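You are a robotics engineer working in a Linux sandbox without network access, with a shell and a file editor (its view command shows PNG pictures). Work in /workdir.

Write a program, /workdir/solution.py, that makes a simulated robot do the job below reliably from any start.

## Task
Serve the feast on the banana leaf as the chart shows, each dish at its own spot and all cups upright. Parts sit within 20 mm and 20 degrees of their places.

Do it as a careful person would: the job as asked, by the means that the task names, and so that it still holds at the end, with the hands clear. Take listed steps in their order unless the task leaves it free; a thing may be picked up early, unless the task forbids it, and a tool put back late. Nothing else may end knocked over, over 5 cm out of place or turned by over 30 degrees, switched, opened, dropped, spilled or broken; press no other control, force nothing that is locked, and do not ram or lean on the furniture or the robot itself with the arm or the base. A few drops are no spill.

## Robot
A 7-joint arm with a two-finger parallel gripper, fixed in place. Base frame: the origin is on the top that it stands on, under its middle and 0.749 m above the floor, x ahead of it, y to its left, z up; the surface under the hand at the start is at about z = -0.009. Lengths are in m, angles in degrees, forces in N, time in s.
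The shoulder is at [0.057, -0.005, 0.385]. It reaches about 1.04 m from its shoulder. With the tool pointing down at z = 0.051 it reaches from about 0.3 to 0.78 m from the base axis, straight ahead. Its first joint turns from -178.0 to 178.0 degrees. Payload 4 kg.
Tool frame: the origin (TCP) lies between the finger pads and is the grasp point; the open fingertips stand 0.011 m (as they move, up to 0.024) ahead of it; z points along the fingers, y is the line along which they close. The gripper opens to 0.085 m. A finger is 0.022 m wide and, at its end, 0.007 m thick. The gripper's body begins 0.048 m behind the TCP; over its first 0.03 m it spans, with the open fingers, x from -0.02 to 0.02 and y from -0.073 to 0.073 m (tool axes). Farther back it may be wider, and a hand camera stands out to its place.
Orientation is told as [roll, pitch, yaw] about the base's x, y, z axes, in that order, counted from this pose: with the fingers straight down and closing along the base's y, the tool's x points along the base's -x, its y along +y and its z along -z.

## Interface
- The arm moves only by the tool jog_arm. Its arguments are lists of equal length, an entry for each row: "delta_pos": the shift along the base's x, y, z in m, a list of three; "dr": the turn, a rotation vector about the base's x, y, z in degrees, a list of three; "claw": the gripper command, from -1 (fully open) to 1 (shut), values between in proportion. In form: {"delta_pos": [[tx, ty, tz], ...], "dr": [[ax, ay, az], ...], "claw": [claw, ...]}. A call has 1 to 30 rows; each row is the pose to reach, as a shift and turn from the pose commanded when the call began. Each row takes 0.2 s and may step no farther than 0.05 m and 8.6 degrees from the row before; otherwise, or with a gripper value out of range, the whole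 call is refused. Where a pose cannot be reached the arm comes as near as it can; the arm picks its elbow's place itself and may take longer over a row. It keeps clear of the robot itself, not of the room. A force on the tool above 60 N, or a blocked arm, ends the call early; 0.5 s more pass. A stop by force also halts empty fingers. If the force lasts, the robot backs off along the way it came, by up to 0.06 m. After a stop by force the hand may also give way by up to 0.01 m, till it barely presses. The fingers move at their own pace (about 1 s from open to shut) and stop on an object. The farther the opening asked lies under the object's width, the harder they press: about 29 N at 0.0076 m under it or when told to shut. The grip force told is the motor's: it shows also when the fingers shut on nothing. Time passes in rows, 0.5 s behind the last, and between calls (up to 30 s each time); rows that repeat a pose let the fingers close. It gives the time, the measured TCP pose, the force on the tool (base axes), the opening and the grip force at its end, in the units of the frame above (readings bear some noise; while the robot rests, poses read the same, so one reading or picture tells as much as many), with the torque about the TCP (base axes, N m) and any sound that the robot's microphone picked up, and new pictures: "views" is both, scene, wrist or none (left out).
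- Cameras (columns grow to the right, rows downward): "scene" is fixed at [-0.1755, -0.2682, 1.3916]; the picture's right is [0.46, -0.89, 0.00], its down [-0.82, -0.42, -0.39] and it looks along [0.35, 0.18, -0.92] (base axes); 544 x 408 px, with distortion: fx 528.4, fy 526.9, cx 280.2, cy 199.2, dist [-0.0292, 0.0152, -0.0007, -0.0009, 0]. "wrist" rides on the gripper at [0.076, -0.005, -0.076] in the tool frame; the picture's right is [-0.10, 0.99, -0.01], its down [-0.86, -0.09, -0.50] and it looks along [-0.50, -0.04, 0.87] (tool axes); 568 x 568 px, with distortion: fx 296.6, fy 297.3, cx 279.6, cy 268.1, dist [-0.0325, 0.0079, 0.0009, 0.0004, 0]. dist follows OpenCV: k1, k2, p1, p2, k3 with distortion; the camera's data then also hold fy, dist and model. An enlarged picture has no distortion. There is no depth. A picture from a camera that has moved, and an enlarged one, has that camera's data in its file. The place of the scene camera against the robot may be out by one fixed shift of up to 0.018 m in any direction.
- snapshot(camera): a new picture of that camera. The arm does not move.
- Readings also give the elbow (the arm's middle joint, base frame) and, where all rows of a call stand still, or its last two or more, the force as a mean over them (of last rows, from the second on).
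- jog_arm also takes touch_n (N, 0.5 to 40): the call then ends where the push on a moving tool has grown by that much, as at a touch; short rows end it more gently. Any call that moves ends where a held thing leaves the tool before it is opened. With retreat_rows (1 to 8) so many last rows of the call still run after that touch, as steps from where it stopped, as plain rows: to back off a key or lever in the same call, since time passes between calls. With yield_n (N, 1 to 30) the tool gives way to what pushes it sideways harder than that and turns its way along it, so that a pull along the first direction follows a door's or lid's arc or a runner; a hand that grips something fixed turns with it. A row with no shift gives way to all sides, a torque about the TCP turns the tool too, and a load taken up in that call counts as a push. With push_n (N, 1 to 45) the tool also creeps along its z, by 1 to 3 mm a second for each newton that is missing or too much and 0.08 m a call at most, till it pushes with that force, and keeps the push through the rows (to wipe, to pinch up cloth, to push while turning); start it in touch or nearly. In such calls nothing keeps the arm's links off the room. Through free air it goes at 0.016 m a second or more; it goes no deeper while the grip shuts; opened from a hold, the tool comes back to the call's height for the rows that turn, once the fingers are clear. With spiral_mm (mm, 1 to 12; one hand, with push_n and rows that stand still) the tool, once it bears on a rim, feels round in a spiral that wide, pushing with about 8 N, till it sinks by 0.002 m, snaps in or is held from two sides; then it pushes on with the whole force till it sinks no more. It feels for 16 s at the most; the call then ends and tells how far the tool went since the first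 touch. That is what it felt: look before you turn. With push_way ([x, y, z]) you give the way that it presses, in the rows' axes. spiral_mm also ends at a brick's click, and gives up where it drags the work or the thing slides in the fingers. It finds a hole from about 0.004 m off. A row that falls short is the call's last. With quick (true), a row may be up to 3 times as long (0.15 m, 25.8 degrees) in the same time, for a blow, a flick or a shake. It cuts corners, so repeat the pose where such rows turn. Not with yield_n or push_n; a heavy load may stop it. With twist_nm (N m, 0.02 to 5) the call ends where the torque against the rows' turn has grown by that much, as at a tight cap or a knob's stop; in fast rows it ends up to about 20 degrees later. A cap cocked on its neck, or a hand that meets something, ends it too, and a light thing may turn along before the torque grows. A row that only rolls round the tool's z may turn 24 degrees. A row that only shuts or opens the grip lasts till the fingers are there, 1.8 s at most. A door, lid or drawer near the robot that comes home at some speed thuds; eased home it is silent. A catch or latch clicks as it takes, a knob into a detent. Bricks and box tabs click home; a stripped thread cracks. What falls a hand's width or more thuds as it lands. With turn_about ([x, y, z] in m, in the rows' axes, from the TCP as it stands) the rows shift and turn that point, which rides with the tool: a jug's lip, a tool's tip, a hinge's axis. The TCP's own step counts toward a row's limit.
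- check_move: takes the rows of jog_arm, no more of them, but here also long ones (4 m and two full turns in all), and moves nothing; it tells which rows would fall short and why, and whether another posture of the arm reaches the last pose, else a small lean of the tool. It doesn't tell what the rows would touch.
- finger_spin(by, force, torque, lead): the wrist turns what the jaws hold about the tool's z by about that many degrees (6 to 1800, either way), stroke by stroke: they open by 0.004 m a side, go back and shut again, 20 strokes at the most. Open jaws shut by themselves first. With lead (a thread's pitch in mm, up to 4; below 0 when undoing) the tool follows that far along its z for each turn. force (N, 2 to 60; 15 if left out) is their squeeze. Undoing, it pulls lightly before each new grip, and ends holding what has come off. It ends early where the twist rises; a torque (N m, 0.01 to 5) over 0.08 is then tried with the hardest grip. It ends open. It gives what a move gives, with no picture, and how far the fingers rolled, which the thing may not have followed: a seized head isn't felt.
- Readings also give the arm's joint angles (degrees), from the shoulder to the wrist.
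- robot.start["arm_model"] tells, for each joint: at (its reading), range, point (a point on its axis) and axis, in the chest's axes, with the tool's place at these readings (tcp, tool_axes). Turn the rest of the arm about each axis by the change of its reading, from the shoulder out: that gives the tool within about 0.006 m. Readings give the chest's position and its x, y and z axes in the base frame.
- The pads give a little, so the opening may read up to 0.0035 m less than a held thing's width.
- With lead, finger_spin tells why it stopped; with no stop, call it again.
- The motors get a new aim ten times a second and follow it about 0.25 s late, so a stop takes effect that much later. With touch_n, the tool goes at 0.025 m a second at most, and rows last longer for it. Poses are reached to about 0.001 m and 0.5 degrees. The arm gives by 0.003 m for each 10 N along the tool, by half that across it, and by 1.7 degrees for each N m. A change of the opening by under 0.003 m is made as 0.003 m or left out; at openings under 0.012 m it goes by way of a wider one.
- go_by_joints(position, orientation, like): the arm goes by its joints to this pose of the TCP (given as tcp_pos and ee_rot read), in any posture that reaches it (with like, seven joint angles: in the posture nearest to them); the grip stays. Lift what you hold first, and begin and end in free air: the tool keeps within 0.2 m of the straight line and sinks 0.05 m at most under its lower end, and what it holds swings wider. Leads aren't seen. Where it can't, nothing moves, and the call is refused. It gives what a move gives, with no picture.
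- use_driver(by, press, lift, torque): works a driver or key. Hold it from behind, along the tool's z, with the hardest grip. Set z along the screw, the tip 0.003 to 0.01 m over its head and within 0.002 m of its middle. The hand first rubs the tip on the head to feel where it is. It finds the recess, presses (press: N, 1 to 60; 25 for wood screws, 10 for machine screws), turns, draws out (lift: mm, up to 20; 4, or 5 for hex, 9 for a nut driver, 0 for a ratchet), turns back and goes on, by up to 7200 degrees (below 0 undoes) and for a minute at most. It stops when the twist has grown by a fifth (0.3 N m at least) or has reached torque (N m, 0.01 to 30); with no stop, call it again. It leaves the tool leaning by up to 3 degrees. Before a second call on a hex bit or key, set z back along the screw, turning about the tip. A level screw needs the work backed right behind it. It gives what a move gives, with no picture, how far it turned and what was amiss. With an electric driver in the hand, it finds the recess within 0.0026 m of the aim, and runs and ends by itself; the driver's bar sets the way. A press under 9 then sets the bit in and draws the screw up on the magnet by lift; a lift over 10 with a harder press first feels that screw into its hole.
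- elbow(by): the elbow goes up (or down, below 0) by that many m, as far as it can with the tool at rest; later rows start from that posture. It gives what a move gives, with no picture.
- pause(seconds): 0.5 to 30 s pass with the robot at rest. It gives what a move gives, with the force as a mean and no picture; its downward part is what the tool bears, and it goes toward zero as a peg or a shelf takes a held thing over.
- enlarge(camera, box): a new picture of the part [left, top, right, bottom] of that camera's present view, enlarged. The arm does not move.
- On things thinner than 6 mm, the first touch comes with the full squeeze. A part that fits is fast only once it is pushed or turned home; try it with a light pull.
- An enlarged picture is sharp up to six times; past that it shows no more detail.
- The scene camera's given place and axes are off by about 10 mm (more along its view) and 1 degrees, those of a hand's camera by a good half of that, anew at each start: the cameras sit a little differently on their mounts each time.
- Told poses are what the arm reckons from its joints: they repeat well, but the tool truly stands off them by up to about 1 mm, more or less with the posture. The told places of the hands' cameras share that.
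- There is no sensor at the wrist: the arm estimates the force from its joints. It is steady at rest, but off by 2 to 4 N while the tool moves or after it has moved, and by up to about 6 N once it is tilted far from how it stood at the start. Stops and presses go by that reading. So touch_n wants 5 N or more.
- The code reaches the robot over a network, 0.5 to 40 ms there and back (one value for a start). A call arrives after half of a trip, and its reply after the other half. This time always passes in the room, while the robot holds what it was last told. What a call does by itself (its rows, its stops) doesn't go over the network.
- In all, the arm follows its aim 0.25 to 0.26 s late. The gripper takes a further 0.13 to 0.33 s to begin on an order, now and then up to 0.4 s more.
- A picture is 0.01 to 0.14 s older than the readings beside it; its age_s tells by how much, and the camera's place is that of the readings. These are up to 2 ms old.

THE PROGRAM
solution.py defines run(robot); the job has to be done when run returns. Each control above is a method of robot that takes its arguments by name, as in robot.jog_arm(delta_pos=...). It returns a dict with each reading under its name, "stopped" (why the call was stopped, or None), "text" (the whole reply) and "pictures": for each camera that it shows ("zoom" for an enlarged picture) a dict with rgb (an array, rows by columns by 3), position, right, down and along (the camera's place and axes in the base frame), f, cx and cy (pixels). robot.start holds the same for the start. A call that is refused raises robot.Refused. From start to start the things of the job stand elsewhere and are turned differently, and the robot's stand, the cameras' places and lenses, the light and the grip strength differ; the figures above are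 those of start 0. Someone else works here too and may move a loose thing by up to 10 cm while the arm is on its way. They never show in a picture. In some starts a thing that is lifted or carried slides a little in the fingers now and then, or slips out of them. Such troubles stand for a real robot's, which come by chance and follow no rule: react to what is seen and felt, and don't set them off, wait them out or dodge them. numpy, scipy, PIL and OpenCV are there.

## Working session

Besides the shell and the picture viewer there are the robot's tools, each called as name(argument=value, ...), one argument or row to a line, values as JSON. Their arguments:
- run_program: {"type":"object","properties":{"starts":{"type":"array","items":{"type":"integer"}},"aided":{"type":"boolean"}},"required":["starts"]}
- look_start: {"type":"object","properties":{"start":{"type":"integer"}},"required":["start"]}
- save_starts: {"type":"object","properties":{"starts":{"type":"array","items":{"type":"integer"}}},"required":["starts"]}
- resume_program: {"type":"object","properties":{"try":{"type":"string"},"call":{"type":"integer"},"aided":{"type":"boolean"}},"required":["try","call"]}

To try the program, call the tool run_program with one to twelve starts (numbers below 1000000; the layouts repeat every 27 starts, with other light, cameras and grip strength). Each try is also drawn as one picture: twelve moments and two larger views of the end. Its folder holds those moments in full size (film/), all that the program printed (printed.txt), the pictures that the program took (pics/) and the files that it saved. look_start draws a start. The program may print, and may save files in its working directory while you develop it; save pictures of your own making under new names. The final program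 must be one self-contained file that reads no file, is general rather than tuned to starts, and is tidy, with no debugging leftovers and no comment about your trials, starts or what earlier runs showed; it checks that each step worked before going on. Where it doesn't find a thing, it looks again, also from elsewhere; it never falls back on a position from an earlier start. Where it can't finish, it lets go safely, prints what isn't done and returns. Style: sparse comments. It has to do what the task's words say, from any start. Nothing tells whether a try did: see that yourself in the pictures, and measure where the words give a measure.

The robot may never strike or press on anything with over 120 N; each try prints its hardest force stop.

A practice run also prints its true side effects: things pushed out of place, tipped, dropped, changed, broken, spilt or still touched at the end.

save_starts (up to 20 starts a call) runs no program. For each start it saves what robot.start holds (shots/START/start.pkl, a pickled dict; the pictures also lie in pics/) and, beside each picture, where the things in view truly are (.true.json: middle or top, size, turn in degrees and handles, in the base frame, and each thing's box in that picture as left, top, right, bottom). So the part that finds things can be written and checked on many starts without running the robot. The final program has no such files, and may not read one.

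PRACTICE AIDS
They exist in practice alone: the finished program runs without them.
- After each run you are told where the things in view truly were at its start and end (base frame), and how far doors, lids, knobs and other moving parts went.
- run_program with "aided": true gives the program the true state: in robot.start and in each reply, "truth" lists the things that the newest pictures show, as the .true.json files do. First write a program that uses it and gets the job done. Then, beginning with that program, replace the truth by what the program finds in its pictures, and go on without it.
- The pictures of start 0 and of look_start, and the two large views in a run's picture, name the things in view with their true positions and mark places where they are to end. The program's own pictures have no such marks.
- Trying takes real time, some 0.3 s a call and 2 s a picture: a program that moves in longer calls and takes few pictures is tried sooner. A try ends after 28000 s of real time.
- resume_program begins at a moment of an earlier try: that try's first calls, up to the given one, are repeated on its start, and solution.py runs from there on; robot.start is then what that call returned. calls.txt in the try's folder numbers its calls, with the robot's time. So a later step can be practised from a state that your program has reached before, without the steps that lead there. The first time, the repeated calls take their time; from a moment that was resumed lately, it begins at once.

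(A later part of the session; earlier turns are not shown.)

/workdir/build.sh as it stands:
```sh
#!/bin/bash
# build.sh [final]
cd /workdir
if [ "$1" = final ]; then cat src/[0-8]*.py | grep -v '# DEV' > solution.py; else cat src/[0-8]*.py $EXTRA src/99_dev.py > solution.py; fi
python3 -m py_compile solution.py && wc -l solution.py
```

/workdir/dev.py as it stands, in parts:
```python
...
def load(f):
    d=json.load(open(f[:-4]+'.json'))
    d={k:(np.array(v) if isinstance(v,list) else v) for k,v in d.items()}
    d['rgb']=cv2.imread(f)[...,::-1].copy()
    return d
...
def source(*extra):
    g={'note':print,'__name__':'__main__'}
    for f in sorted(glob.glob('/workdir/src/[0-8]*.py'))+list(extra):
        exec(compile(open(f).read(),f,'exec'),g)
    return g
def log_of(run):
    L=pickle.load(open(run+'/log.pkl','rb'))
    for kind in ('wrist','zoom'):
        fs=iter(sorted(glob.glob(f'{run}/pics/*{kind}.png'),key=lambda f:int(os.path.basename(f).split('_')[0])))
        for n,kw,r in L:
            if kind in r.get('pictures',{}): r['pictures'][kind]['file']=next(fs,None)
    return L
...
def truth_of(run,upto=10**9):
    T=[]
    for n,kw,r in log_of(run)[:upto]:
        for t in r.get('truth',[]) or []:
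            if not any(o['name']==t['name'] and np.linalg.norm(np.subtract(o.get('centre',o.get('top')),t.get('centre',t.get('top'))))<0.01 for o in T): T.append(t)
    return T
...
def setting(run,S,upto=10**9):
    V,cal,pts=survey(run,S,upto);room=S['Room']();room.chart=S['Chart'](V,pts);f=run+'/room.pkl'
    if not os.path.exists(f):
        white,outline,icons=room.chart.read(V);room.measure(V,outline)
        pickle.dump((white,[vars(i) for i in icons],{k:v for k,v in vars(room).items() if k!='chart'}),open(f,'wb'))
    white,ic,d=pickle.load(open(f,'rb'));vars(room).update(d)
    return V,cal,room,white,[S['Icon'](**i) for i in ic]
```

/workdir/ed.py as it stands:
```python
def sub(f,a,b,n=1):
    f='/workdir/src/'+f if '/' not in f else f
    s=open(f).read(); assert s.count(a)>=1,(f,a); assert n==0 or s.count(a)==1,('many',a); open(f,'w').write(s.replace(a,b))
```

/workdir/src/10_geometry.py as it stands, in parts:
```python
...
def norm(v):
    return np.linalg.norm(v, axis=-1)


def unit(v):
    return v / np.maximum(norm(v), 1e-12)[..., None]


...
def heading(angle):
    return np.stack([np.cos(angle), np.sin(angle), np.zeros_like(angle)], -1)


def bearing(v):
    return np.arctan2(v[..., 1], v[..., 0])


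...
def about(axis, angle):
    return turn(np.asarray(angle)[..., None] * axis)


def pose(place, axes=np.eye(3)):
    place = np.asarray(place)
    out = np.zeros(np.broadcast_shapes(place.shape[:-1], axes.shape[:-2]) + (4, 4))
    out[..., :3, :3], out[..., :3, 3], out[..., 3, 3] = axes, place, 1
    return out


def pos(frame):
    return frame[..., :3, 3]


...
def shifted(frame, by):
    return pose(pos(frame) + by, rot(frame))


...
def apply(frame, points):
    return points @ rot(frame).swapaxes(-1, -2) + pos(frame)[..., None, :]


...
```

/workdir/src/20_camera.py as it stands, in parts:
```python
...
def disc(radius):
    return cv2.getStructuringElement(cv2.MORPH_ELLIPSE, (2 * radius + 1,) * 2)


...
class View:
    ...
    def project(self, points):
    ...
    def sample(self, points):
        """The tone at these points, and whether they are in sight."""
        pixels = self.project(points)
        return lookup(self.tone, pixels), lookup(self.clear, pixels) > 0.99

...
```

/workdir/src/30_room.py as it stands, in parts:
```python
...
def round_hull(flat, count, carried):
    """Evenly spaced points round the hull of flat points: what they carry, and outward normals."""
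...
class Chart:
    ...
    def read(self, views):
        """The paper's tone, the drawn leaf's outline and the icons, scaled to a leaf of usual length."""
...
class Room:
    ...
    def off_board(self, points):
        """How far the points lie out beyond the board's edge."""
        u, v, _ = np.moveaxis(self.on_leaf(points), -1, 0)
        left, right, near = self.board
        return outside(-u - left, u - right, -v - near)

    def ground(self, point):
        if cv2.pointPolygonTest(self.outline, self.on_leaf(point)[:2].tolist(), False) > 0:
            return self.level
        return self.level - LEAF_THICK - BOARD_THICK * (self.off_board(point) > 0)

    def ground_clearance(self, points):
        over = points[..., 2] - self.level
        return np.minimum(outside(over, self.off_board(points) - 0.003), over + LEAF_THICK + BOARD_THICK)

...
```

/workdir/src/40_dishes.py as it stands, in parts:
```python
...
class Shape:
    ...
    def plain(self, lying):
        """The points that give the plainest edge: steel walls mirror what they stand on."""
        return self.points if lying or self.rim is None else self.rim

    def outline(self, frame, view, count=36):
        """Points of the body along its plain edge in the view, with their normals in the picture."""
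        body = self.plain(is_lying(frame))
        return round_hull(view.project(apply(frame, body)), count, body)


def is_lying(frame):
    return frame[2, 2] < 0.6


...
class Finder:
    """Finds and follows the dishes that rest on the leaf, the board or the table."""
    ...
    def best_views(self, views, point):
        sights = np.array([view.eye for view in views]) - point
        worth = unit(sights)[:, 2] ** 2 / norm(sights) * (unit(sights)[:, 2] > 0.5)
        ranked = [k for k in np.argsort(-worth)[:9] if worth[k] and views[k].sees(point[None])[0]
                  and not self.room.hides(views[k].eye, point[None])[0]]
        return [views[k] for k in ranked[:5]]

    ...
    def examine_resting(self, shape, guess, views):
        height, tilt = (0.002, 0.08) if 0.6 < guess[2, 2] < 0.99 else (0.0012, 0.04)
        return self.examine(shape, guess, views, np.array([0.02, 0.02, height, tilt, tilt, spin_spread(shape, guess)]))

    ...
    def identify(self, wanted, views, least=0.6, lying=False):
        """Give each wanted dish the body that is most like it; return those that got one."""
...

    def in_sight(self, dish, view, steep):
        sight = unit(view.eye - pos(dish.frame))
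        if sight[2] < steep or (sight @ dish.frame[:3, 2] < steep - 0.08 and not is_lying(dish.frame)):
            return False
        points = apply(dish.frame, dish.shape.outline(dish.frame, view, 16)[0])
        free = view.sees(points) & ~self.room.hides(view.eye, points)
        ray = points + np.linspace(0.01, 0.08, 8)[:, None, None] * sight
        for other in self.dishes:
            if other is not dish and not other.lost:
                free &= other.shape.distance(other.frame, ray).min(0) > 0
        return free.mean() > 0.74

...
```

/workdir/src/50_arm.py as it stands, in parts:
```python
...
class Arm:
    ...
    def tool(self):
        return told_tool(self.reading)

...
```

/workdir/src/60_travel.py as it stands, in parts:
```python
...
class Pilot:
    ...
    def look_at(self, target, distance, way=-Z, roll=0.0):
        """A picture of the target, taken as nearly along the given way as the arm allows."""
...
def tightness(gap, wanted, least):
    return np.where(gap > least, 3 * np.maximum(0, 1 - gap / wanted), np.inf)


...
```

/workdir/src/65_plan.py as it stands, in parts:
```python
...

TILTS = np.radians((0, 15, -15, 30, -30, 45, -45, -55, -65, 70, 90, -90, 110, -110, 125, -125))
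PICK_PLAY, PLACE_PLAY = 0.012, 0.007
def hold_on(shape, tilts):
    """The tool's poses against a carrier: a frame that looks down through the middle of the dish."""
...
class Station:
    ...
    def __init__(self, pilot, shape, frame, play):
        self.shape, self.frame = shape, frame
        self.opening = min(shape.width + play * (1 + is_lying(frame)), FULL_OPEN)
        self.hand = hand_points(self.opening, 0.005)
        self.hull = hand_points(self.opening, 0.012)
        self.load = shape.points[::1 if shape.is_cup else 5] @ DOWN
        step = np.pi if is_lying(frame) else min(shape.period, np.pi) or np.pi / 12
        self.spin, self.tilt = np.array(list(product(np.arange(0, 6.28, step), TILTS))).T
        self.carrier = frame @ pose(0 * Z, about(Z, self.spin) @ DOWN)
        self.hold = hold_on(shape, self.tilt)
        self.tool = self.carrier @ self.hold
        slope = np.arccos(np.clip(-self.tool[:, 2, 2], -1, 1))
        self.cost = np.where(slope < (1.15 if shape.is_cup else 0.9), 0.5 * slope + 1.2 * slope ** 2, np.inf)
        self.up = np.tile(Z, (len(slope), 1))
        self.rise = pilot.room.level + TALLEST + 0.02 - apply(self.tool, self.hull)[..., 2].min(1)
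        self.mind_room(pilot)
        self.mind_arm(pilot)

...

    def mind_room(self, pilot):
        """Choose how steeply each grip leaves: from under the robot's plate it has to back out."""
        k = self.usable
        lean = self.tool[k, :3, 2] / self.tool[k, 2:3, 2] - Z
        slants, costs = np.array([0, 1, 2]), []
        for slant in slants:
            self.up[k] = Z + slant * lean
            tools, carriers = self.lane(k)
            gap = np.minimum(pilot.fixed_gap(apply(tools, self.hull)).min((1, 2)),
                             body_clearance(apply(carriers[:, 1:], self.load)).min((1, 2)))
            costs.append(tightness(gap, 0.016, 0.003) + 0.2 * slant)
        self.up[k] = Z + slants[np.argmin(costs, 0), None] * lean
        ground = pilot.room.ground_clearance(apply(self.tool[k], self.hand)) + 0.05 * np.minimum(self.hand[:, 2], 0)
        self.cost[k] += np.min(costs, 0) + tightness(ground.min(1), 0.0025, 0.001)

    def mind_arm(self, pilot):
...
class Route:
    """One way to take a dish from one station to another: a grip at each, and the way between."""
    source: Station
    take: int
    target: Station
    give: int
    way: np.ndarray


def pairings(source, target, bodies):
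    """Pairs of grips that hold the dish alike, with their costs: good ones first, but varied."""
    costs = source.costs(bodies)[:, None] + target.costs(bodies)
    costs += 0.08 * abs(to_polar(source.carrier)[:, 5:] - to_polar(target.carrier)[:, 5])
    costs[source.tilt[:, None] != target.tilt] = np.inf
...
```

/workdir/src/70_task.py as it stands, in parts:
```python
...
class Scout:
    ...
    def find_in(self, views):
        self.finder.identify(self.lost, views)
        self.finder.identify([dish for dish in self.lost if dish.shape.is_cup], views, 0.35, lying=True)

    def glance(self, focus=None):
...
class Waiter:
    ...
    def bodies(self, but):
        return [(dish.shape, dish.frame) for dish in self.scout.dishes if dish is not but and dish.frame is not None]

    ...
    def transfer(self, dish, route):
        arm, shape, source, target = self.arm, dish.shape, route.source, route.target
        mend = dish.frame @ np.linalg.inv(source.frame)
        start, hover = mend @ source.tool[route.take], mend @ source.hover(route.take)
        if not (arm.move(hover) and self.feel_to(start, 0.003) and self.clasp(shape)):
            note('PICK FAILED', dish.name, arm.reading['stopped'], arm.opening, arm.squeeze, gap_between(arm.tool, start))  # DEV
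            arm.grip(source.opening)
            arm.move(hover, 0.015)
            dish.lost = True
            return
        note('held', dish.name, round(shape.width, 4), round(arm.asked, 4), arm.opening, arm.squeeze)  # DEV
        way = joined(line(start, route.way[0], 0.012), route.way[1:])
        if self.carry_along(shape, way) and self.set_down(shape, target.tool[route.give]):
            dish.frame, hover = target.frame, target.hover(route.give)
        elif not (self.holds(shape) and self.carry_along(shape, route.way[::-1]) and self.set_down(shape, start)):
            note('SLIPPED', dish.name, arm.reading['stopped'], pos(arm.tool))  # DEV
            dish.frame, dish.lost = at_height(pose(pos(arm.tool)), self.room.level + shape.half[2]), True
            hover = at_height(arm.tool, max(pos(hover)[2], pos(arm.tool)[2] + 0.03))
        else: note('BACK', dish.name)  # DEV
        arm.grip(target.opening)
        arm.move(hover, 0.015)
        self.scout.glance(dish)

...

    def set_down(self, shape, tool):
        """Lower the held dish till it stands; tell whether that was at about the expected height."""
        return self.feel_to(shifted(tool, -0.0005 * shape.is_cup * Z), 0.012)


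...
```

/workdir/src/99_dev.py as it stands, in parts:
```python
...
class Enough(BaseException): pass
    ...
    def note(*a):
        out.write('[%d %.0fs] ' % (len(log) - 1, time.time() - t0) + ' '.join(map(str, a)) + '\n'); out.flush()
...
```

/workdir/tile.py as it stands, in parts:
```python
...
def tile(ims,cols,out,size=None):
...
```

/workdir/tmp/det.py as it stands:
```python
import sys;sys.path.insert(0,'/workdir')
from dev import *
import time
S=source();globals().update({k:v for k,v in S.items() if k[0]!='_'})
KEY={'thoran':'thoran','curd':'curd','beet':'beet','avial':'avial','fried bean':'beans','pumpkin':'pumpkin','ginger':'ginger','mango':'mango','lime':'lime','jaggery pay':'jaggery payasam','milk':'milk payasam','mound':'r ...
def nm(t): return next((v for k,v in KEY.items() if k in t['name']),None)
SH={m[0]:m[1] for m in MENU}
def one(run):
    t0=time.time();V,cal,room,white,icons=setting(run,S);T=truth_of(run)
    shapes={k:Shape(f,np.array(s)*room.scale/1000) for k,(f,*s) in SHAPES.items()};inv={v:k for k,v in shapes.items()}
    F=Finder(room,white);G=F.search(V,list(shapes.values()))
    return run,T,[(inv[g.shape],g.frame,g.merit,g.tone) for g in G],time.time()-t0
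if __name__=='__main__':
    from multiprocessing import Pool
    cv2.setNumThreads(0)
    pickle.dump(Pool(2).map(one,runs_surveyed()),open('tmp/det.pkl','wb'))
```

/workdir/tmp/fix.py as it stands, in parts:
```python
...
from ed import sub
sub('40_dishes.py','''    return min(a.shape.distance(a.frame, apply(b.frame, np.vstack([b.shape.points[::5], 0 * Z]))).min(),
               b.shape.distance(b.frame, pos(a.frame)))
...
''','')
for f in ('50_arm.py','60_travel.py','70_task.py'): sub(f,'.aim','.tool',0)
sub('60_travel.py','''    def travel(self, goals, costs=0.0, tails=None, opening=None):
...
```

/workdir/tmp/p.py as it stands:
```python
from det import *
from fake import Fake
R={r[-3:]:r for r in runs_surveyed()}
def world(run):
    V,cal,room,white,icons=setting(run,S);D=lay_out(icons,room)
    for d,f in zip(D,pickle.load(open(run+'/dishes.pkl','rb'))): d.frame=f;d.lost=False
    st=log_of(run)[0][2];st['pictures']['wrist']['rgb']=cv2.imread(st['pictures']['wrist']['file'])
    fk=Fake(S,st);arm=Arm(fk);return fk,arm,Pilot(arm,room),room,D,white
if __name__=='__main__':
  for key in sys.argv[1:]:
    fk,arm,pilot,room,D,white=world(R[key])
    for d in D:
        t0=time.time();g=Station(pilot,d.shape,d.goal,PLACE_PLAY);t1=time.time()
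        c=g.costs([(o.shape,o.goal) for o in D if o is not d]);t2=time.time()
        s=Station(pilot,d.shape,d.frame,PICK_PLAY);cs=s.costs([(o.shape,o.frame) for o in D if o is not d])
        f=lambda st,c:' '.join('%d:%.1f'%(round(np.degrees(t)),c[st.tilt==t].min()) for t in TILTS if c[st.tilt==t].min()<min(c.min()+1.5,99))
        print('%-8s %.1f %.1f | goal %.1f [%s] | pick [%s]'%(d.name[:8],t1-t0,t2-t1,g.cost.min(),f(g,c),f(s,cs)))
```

```bash
cd /workdir/tmp && cat > d2.py <<'E'
from p import *
key='217'
V,cal,room,white,icons=setting(R[key],S);fk,arm,pilot,room,D,white=world(R[key]);T=truth_of(R[key])
print(room.level,room.board,np.degrees(bearing(room.leaf[:3,0])))
for d in D:
    if d.name=='chunk': print(pos(d.frame),room.off_board(pos(d.frame)),np.degrees(bearing(d.frame[:3,0])),d.frame[2,2])
print([t for t in T if nm(t)=='chunk'])
for n,kw,r in log_of(R[key]):
    for t in r.get('truth',[]) or []:
        if 'milk' in t['name']: print(r['t'],t['centre'],t['yaw'],t['tilt'])
row=[]
for p in (np.array([0.1619,-0.2854,0.0057]),np.array([0.115,-0.164,0.019])):
    vs=Finder(room,white,D).best_views(V,p)[:3]
    for v in vs:
        c=v.project(p);r=int(0.1*v.focal[0]/((p-v.eye)@v.frame[:3,2]))
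        im=v.rgb.copy();im=cv2.resize(cv2.getRectSubPix(im,(2*r,2*r),tuple(c)),(440,440),interpolation=cv2.INTER_CUBIC)[...,::-1].copy()
        f=lambda P:((v.project(P)-c)*220/r+219.5).round().astype(np.int32)
        for z in (0.068,0.102):
            cv2.polylines(im,[f(np.vstack([np.linspace((0.0,-0.13,z),(0.121,-0.13,z),9),np.linspace((0.121,-0.13,z),(0.121,0,z),9)]))],False,(0,0,255))
        for d in D:
            if norm(pos(d.frame)-p)<0.02: cv2.polylines(im,[cv2.convexHull(f(apply(d.frame,d.shape.points)))],True,(0,255,0))
        row.append(im)
cv2.imwrite('t.png',np.vstack([np.hstack(row[:3]),np.hstack(row[3:])]))
E
OMP_NUM_THREADS=1 python3 d2.py | grep -v misfit | cut -c1-400
```

```text
0.010599180903977743 [np.float64(0.428), np.float64(0.43), np.float64(0.192)] -88.47936683554812
[0.4522 0.5184 0.0059] 0.040466776813258 38.126528668154116 0.9999655992722056
[ 0.1619 -0.2854  0.0057] 0.017535838903402157 36.70347521046743 0.9999805070832998
[{'name': 'jaggery banana chunk', 'centre': [0.452, 0.519, 0.006], 'size': [0.019, 0.019, 0.017], 'yaw': 38.0, 'tilt': 0, 'foot_top_z': [-0.003, 0.015]}]
0.0 [0.115, -0.164, 0.019] -83.0 89
1.9 [0.115, -0.164, 0.019] -83.0 89
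2.9 [0.115, -0.164, 0.019] -83.0 89
9.8 [0.115, -0.164, 0.019] -83.0 89
11.1 [0.115, -0.164, 0.019] -83.0 89
11.9 [0.115, -0.164, 0.019] -83.0 89
13.8 [0.115, -0.164, 0.019] -83.0 89
14.6 [0.115, -0.164, 0.019] -83.0 89
16.5 [0.115, -0.164, 0.019] -83.0 89
17.2 [0.115, -0.164, 0.019] -83.0 89
19.2 [0.115, -0.164, 0.019] -83.0 89
19.9 [0.115, -0.164, 0.019] -83.0 89
23.3 [0.115, -0.164, 0.019] -83.0 89
26.1 [0.115, -0.164, 0.019] -83.0 89
26.8 [0.115, -0.164, 0.019] -83.0 89
30.0 [0.115, -0.164, 0.019] -83.0 89
33.1 [0.115, -0.164, 0.019] -83.0 89
33.9 [0.115, -0.164, 0.019] -83.0 89
36.8 [0.115, -0.164, 0.019] -83.0 89
39.8 [0.115, -0.164, 0.019] -83.0 89
40.5 [0.115, -0.164, 0.019] -83.0 89
43.8 [0.115, -0.164, 0.019] -83.0 89
46.9 [0.115, -0.164, 0.019] -83.0 89
47.6 [0.115, -0.164, 0.019] -83.0 89
51.0 [0.115, -0.164, 0.019] -83.0 89
54.1 [0.115, -0.164, 0.019] -83.0 89
54.9 [0.115, -0.164, 0.019] -83.0 89
57.8 [0.115, -0.164, 0.019] -83.0 89
60.8 [0.115, -0.164, 0.019] -83.0 89
61.5 [0.115, -0.164, 0.019] -83.0 89
62.8 [0.115, -0.164, 0.019] -83.0 89
68.8 [0.115, -0.164, 0.019] -83.0 89
70.6 [0.115, -0.164, 0.019] -83.0 89
71.3 [0.115, -0.164, 0.019] -83.0 89
75.1 [0.115, -0.164, 0.019] -83.0 89
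78.7 [0.115, -0.164, 0.019] -83.0 89
79.4 [0.115, -0.164, 0.019] -83.0 89
83.4 [0.115, -0.164, 0.019] -83.0 89
87.3 [0.115, -0.164, 0.019] -83.0 89
88.0 [0.115, -0.164, 0.019] -83.0 89
91.2 [0.115, -0.164, 0.019] -83.0 89
94.3 [0.115, -0.164, 0.019] -83.0 89
95.1 [0.115, -0.164, 0.019] -83.0 89
98.9 [0.115, -0.164, 0.019] -83.0 89
102.4 [0.115, -0.164, 0.019] -83.0 89
103.1 [0.115, -0.164, 0.019] -83.0 89
106.3 [0.115, -0.164, 0.019] -83.0 89
109.4 [0.115, -0.164, 0.019] -83.0 89
110.2 [0.115, -0.164, 0.019] -83.0 89
```

View /workdir/tmp/t.png

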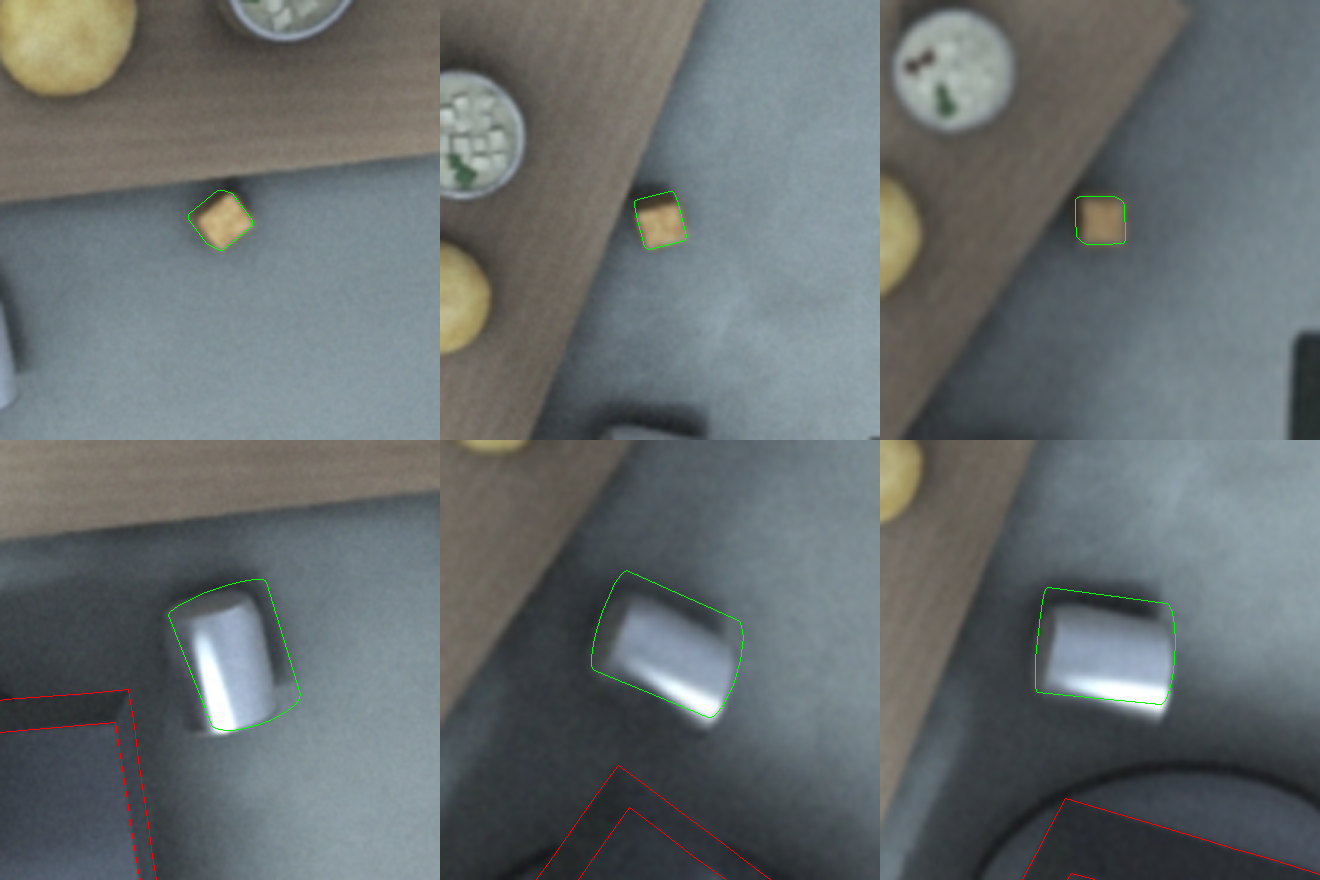

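```bash
cd /workdir && python3 - <<'E'
from ed import sub
sub('65_plan.py','70, 90, -90, 110, -110, 125, -125))','70, 90, -90, 110, -110, 125, -125, 140, -140))')
sub('65_plan.py','''        self.up = np.tile(Z, (len(slope), 1))
''','''        self.mind_ground(pilot.room)
        self.up = np.tile(Z, (len(slope), 1))
''')
sub('65_plan.py','''    def mind_room(self, pilot):''','''    def mind_ground(self, room):
        """Take the dish higher up where the board's edge is in the fingers' way."""
        k = self.usable
        lifts = np.arange(0, min(self.shape.half[2] + (-0.002 if self.shape.rim is None else 0.003), 0.011), 0.0015)
        points, slack = apply(self.tool[k], self.hand), 0.05 * np.minimum(self.hand[:, 2], 0)
        low = (points[..., 2] < room.level + 0.02).any(0) | (slack == 0)
        costs = np.array([tightness((room.ground_clearance(points[:, low] + lift * Z) + slack[low]).min(1), 0.0025, 0.001)
                          + 150 * lift for lift in lifts])
        costs[1:, self.tilt[k] != 0] = np.inf
        self.cost[k] += costs.min(0)
        self.tool[k] = shifted(self.tool[k], lifts[costs.argmin(0), None] * Z)
        self.hold = np.linalg.inv(self.carrier) @ self.tool

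    def mind_room(self, pilot):''')
sub('65_plan.py','''        ground = pilot.room.ground_clearance(apply(self.tool[k], self.hand)) + 0.05 * np.minimum(self.hand[:, 2], 0)
        self.cost[k] += np.min(costs, 0) + tightness(ground.min(1), 0.0025, 0.001)
''','''        self.cost[k] += np.min(costs, 0)
''')
sub('65_plan.py','''        self.hold = hold_on(shape, self.tilt)
        self.tool = self.carrier @ self.hold
''','''        self.tool = self.carrier @ hold_on(shape, self.tilt)
''')
sub('65_plan.py','''    way: np.ndarray

''','''    way: np.ndarray

    @property
    def end(self):
        return self.target.carrier[self.give] @ self.source.hold[self.take]

''')
sub('70_task.py','self.set_down(shape, target.tool[route.give])','self.set_down(shape, route.end, is_lying(source.frame))')
sub('70_task.py','''    def set_down(self, shape, tool):''','''    def set_down(self, shape, tool, unsure=False):''')
sub('70_task.py','''shifted(tool, -0.0005 * shape.is_cup * Z), 0.012)''','''shifted(tool, -(0.0005 * shape.is_cup + 0.002 * unsure) * Z), 0.014)''')
sub('40_dishes.py','''        body = self.plain(is_lying(frame))
        return round_hull(view.project(apply(frame, body)), count, body)
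''','''        bodies = [self.plain(is_lying(frame))]
        facing = unit(view.eye - pos(frame)) @ frame[:3, 2]
        if self.is_cup and is_lying(frame) and abs(facing) > 0.25:
            bodies.append(self.points[facing * self.points[:, 2] > 0])
        return [np.vstack(part) for part in zip(*(round_hull(view.project(apply(frame, body)), count, body)
                                                  for body in bodies))]
''')
sub('40_dishes.py','''    def in_sight(self, dish, view, steep):''','''    def place_mouth(self, dish, views):
        """Fit a lying cup anew; its mouth is the end that shows more than a smooth disc."""
        shape = dish.shape
        guesses = (shifted(dish.frame, by * np.cross(Z, dish.frame[:3, 2])) for by in (0, -0.006, 0.006))
        frame = max((self.examine_resting(shape, guess, views) for guess in guesses), key=lambda s: s.merit).frame
        ends = frame @ pose(0 * Z, about(X, np.array([0, np.pi])))
        face = shape.half * Z + np.linspace(0.1, 0.85, 12)[:, None, None] * shape.rim * (1, 1, 0)
        details = []
        for end in ends:
            view = max(views, key=lambda view: unit(view.eye - pos(end)) @ end[:3, 2])
            tone = view.sample(apply(end, face))[0]
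            in_sight = unit(view.eye - apply(end, face)[0, 0]) @ end[:3, 2] > 0.25
            details.append(np.mean(abs(tone[2:] - tone[:-2])) if in_sight else 0.03)
        note('mouth', details, pos(frame), ends[np.argmax(details), :3, 2], [round(unit(view.eye - pos(frame)) @ frame[:3, 2], 2) for view in views])  # DEV
        dish.frame = ends[np.argmax(details)]

    def in_sight(self, dish, view, steep):''')
sub('70_task.py','''        self.finder.identify([dish for dish in self.lost if dish.shape.is_cup], views, 0.35, lying=True)
''','''        for dish in self.finder.identify([dish for dish in self.lost if dish.shape.is_cup], views, 0.35, lying=True):
            ways = unit(np.outer((0.9, 0.4, -0.4, -0.9), dish.frame[:3, 2]) - Z)
            close = [view for way in ways if (view := self.pilot.look_at(pos(dish.frame), 0.25, way))]
            self.finder.place_mouth(dish, close or views)
''')
E
cd tmp && cat > ly2.py <<'E'
from p import *
for key in ('217','225','240'):
    V,cal,room,white,icons=setting(R[key],S);fk,arm,pilot,room,D,white=world(R[key]);T=truth_of(R[key])
    F=Finder(room,white,D)
    for d in D:
        if is_lying(d.frame):
            d.lost=True;old=d.frame;d.frame=None
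            F.identify([d],V,0.35,True);print(pos(old),old[:3,2],d.frame[:3,2],[(t['centre'],heading(np.radians(t['yaw']+90))) for t in T if nm(t)==d.name])
            F.place_mouth(d,F.best_views(V,pos(d.frame)))
E
OMP_NUM_THREADS=1 python3 ly2.py | grep -v misfit | cut -c1-300;  OMP_NUM_THREADS=1 timeout 500 python3 q.py 217 225 240 2>&1 | grep -v misfit
```

```text
found milk payasam [ 0.1166 -0.1713  0.0192] 0.54 0.12 True
[ 0.117  -0.1717  0.0193] [ 0.9722  0.2339 -0.0123] [ 0.9736  0.2277 -0.0152] [([0.115, -0.164, 0.019], array([0.9925, 0.1219, 0.    ]))]
mouth [np.float32(0.028061885), 0.03] [ 0.1143 -0.1634  0.0192] [-0.9929 -0.1131  0.0379] [np.float64(0.25), np.float64(0.23), np.float64(0.26), np.float64(0.44), np.float64(0.46)]
found milk payasam [ 0.4195 -0.5501  0.0219] 0.64 0.22 True
[ 0.4194 -0.5499  0.022 ] [-0.0496  0.9988  0.0024] [-0.0348  0.9992 -0.0178] [([0.418, -0.55, 0.022], array([ 0.0349, -0.9994,  0.    ]))]
mouth [np.float32(0.017985225), 0.03] [ 0.4195 -0.5504  0.0218] [ 0.0363 -0.9989  0.0284] [np.float64(0.2), np.float64(0.13), np.float64(0.58), np.float64(0.41), np.float64(0.61)]
found jaggery payasam [0.063  0.4932 0.0122] 0.49 0.07 True
[0.0594 0.5004 0.0124] [ 0.9902  0.1393 -0.0099] [0.9764 0.2154 0.0136] [([0.062, 0.501, 0.013], array([-0.9962, -0.0872,  0.    ]))]
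mouth [np.float32(0.041193813), 0.03] [0.0631 0.4932 0.012 ] [0.9764 0.2149 0.0238] [np.float64(0.38), np.float64(0.22), np.float64(0.33), np.float64(0.58), np.float64(0.36)]
217 cpu 20 sim 498 joints 1 left [] moves 19 worst [3.03, 3.78, 5.67] ['no route milk payasam', '--- park? milk payasam F']
225 cpu 21 sim 492 joints 1 left [] moves 19 worst [1.81, 2.24, 3.79] ['no route milk payasam', '--- park? milk payasam F']
240 cpu 18 sim 457 joints 2 left [] moves 18 worst [0.94, 1.13, 3.44] []
```

```bash
cd /workdir && cat > ev.py <<'E'
import sys,glob,pickle,re,os,numpy as np
from collections import Counter
KEY={'thoran':'thoran','curd':'curd','beet':'beet','avial':'avial','fried bean':'beans','pumpkin':'pumpkin','ginger':'ginger','mango':'mango','lime':'lime','jaggery pay':'jaggery payasam','milk':'milk payasam','mound':'rice','papp':'pappadam','fritter':'fritter','chunk':'chunk','small banana':'banana'}
def nm(t): return next((v for k,v in KEY.items() if k in t['name']),None)
for run in sorted(sum((glob.glob('/workdir/runs/%s*'%p) for p in sys.argv[1:]),[])):
    L=pickle.load(open(run+'/log.pkl','rb'));txt=open(run+'/dev.txt').read()
    C=Counter(re.findall(r'PICK FAILED|SLIPPED|BACK|CARRY STOP|TRAVEL STOPPED|recover|resurvey|no route|parked at|held',txt))
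    print(os.path.basename(run),len(L),'calls',[r['t'] for _,_,r in L if 't' in r][-1],'s',dict(C))
    if not os.path.exists(run+'/end.pkl'): print('   NO END');continue
    E=pickle.load(open(run+'/end.pkl','rb'))
    last=max(int(m) for m in re.findall(r'\[(\d+) \d+s\] (?:feel|held)',txt) or [0])
    T=[t for _,_,r in L[last+2:] for t in r.get('truth') or []]
    out=[]
    for name,goal,frame,lost in E['dishes']:
        per={'chunk':90,'banana':360}.get(name);gy=np.degrees(np.arctan2(goal[1,0],goal[0,0]))
        c=[t for t in T if nm(t)==name]
        if c:
            t=min(c,key=lambda t:np.hypot(*(t['centre'][:2]-goal[:2,3])));p,tilt,yaw=t['centre'],t['tilt'],t['yaw']
        elif lost: out.append((999,0,0,name+' LOST'));continue
        else: p,tilt,yaw=frame[:3,3],np.degrees(np.arccos(min(1,frame[2,2]))),np.degrees(np.arctan2(frame[1,0],frame[0,0]));name+='*'
        out.append((1000*np.hypot(*(p[:2]-goal[:2,3])),tilt,abs((yaw-gy+per/2)%per-per/2) if per else 0,name))
    print('   ',' | '.join('%s %.1f %s'%(w,m[k],m[3]) for k,w in enumerate(('mm','tilt','yaw')) for m in [max(out,key=lambda o:o[k])]),'|',open(run+'/printed.txt').read().strip()[-100:])
E
python3 ev.py 019; ./build.sh
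```

```text
019_start216 380 calls 876.3 s {'held': 19, 'no route': 1, 'recover': 2}
    mm 46.2 chunk | tilt 0.0 thoran | yaw 0.4 banana* | The feast is served.
019_start218 481 calls 1187.7 s {'held': 19, 'recover': 18}
    mm 3.5 ginger | tilt 90.0 chunk | yaw 0.3 chunk | The feast is served.
019_start219 373 calls 846.3 s {'held': 20, 'recover': 2}
    mm 47.6 chunk | tilt 1.0 milk payasam | yaw 0.7 chunk | The feast is served.
1827 solution.py
```

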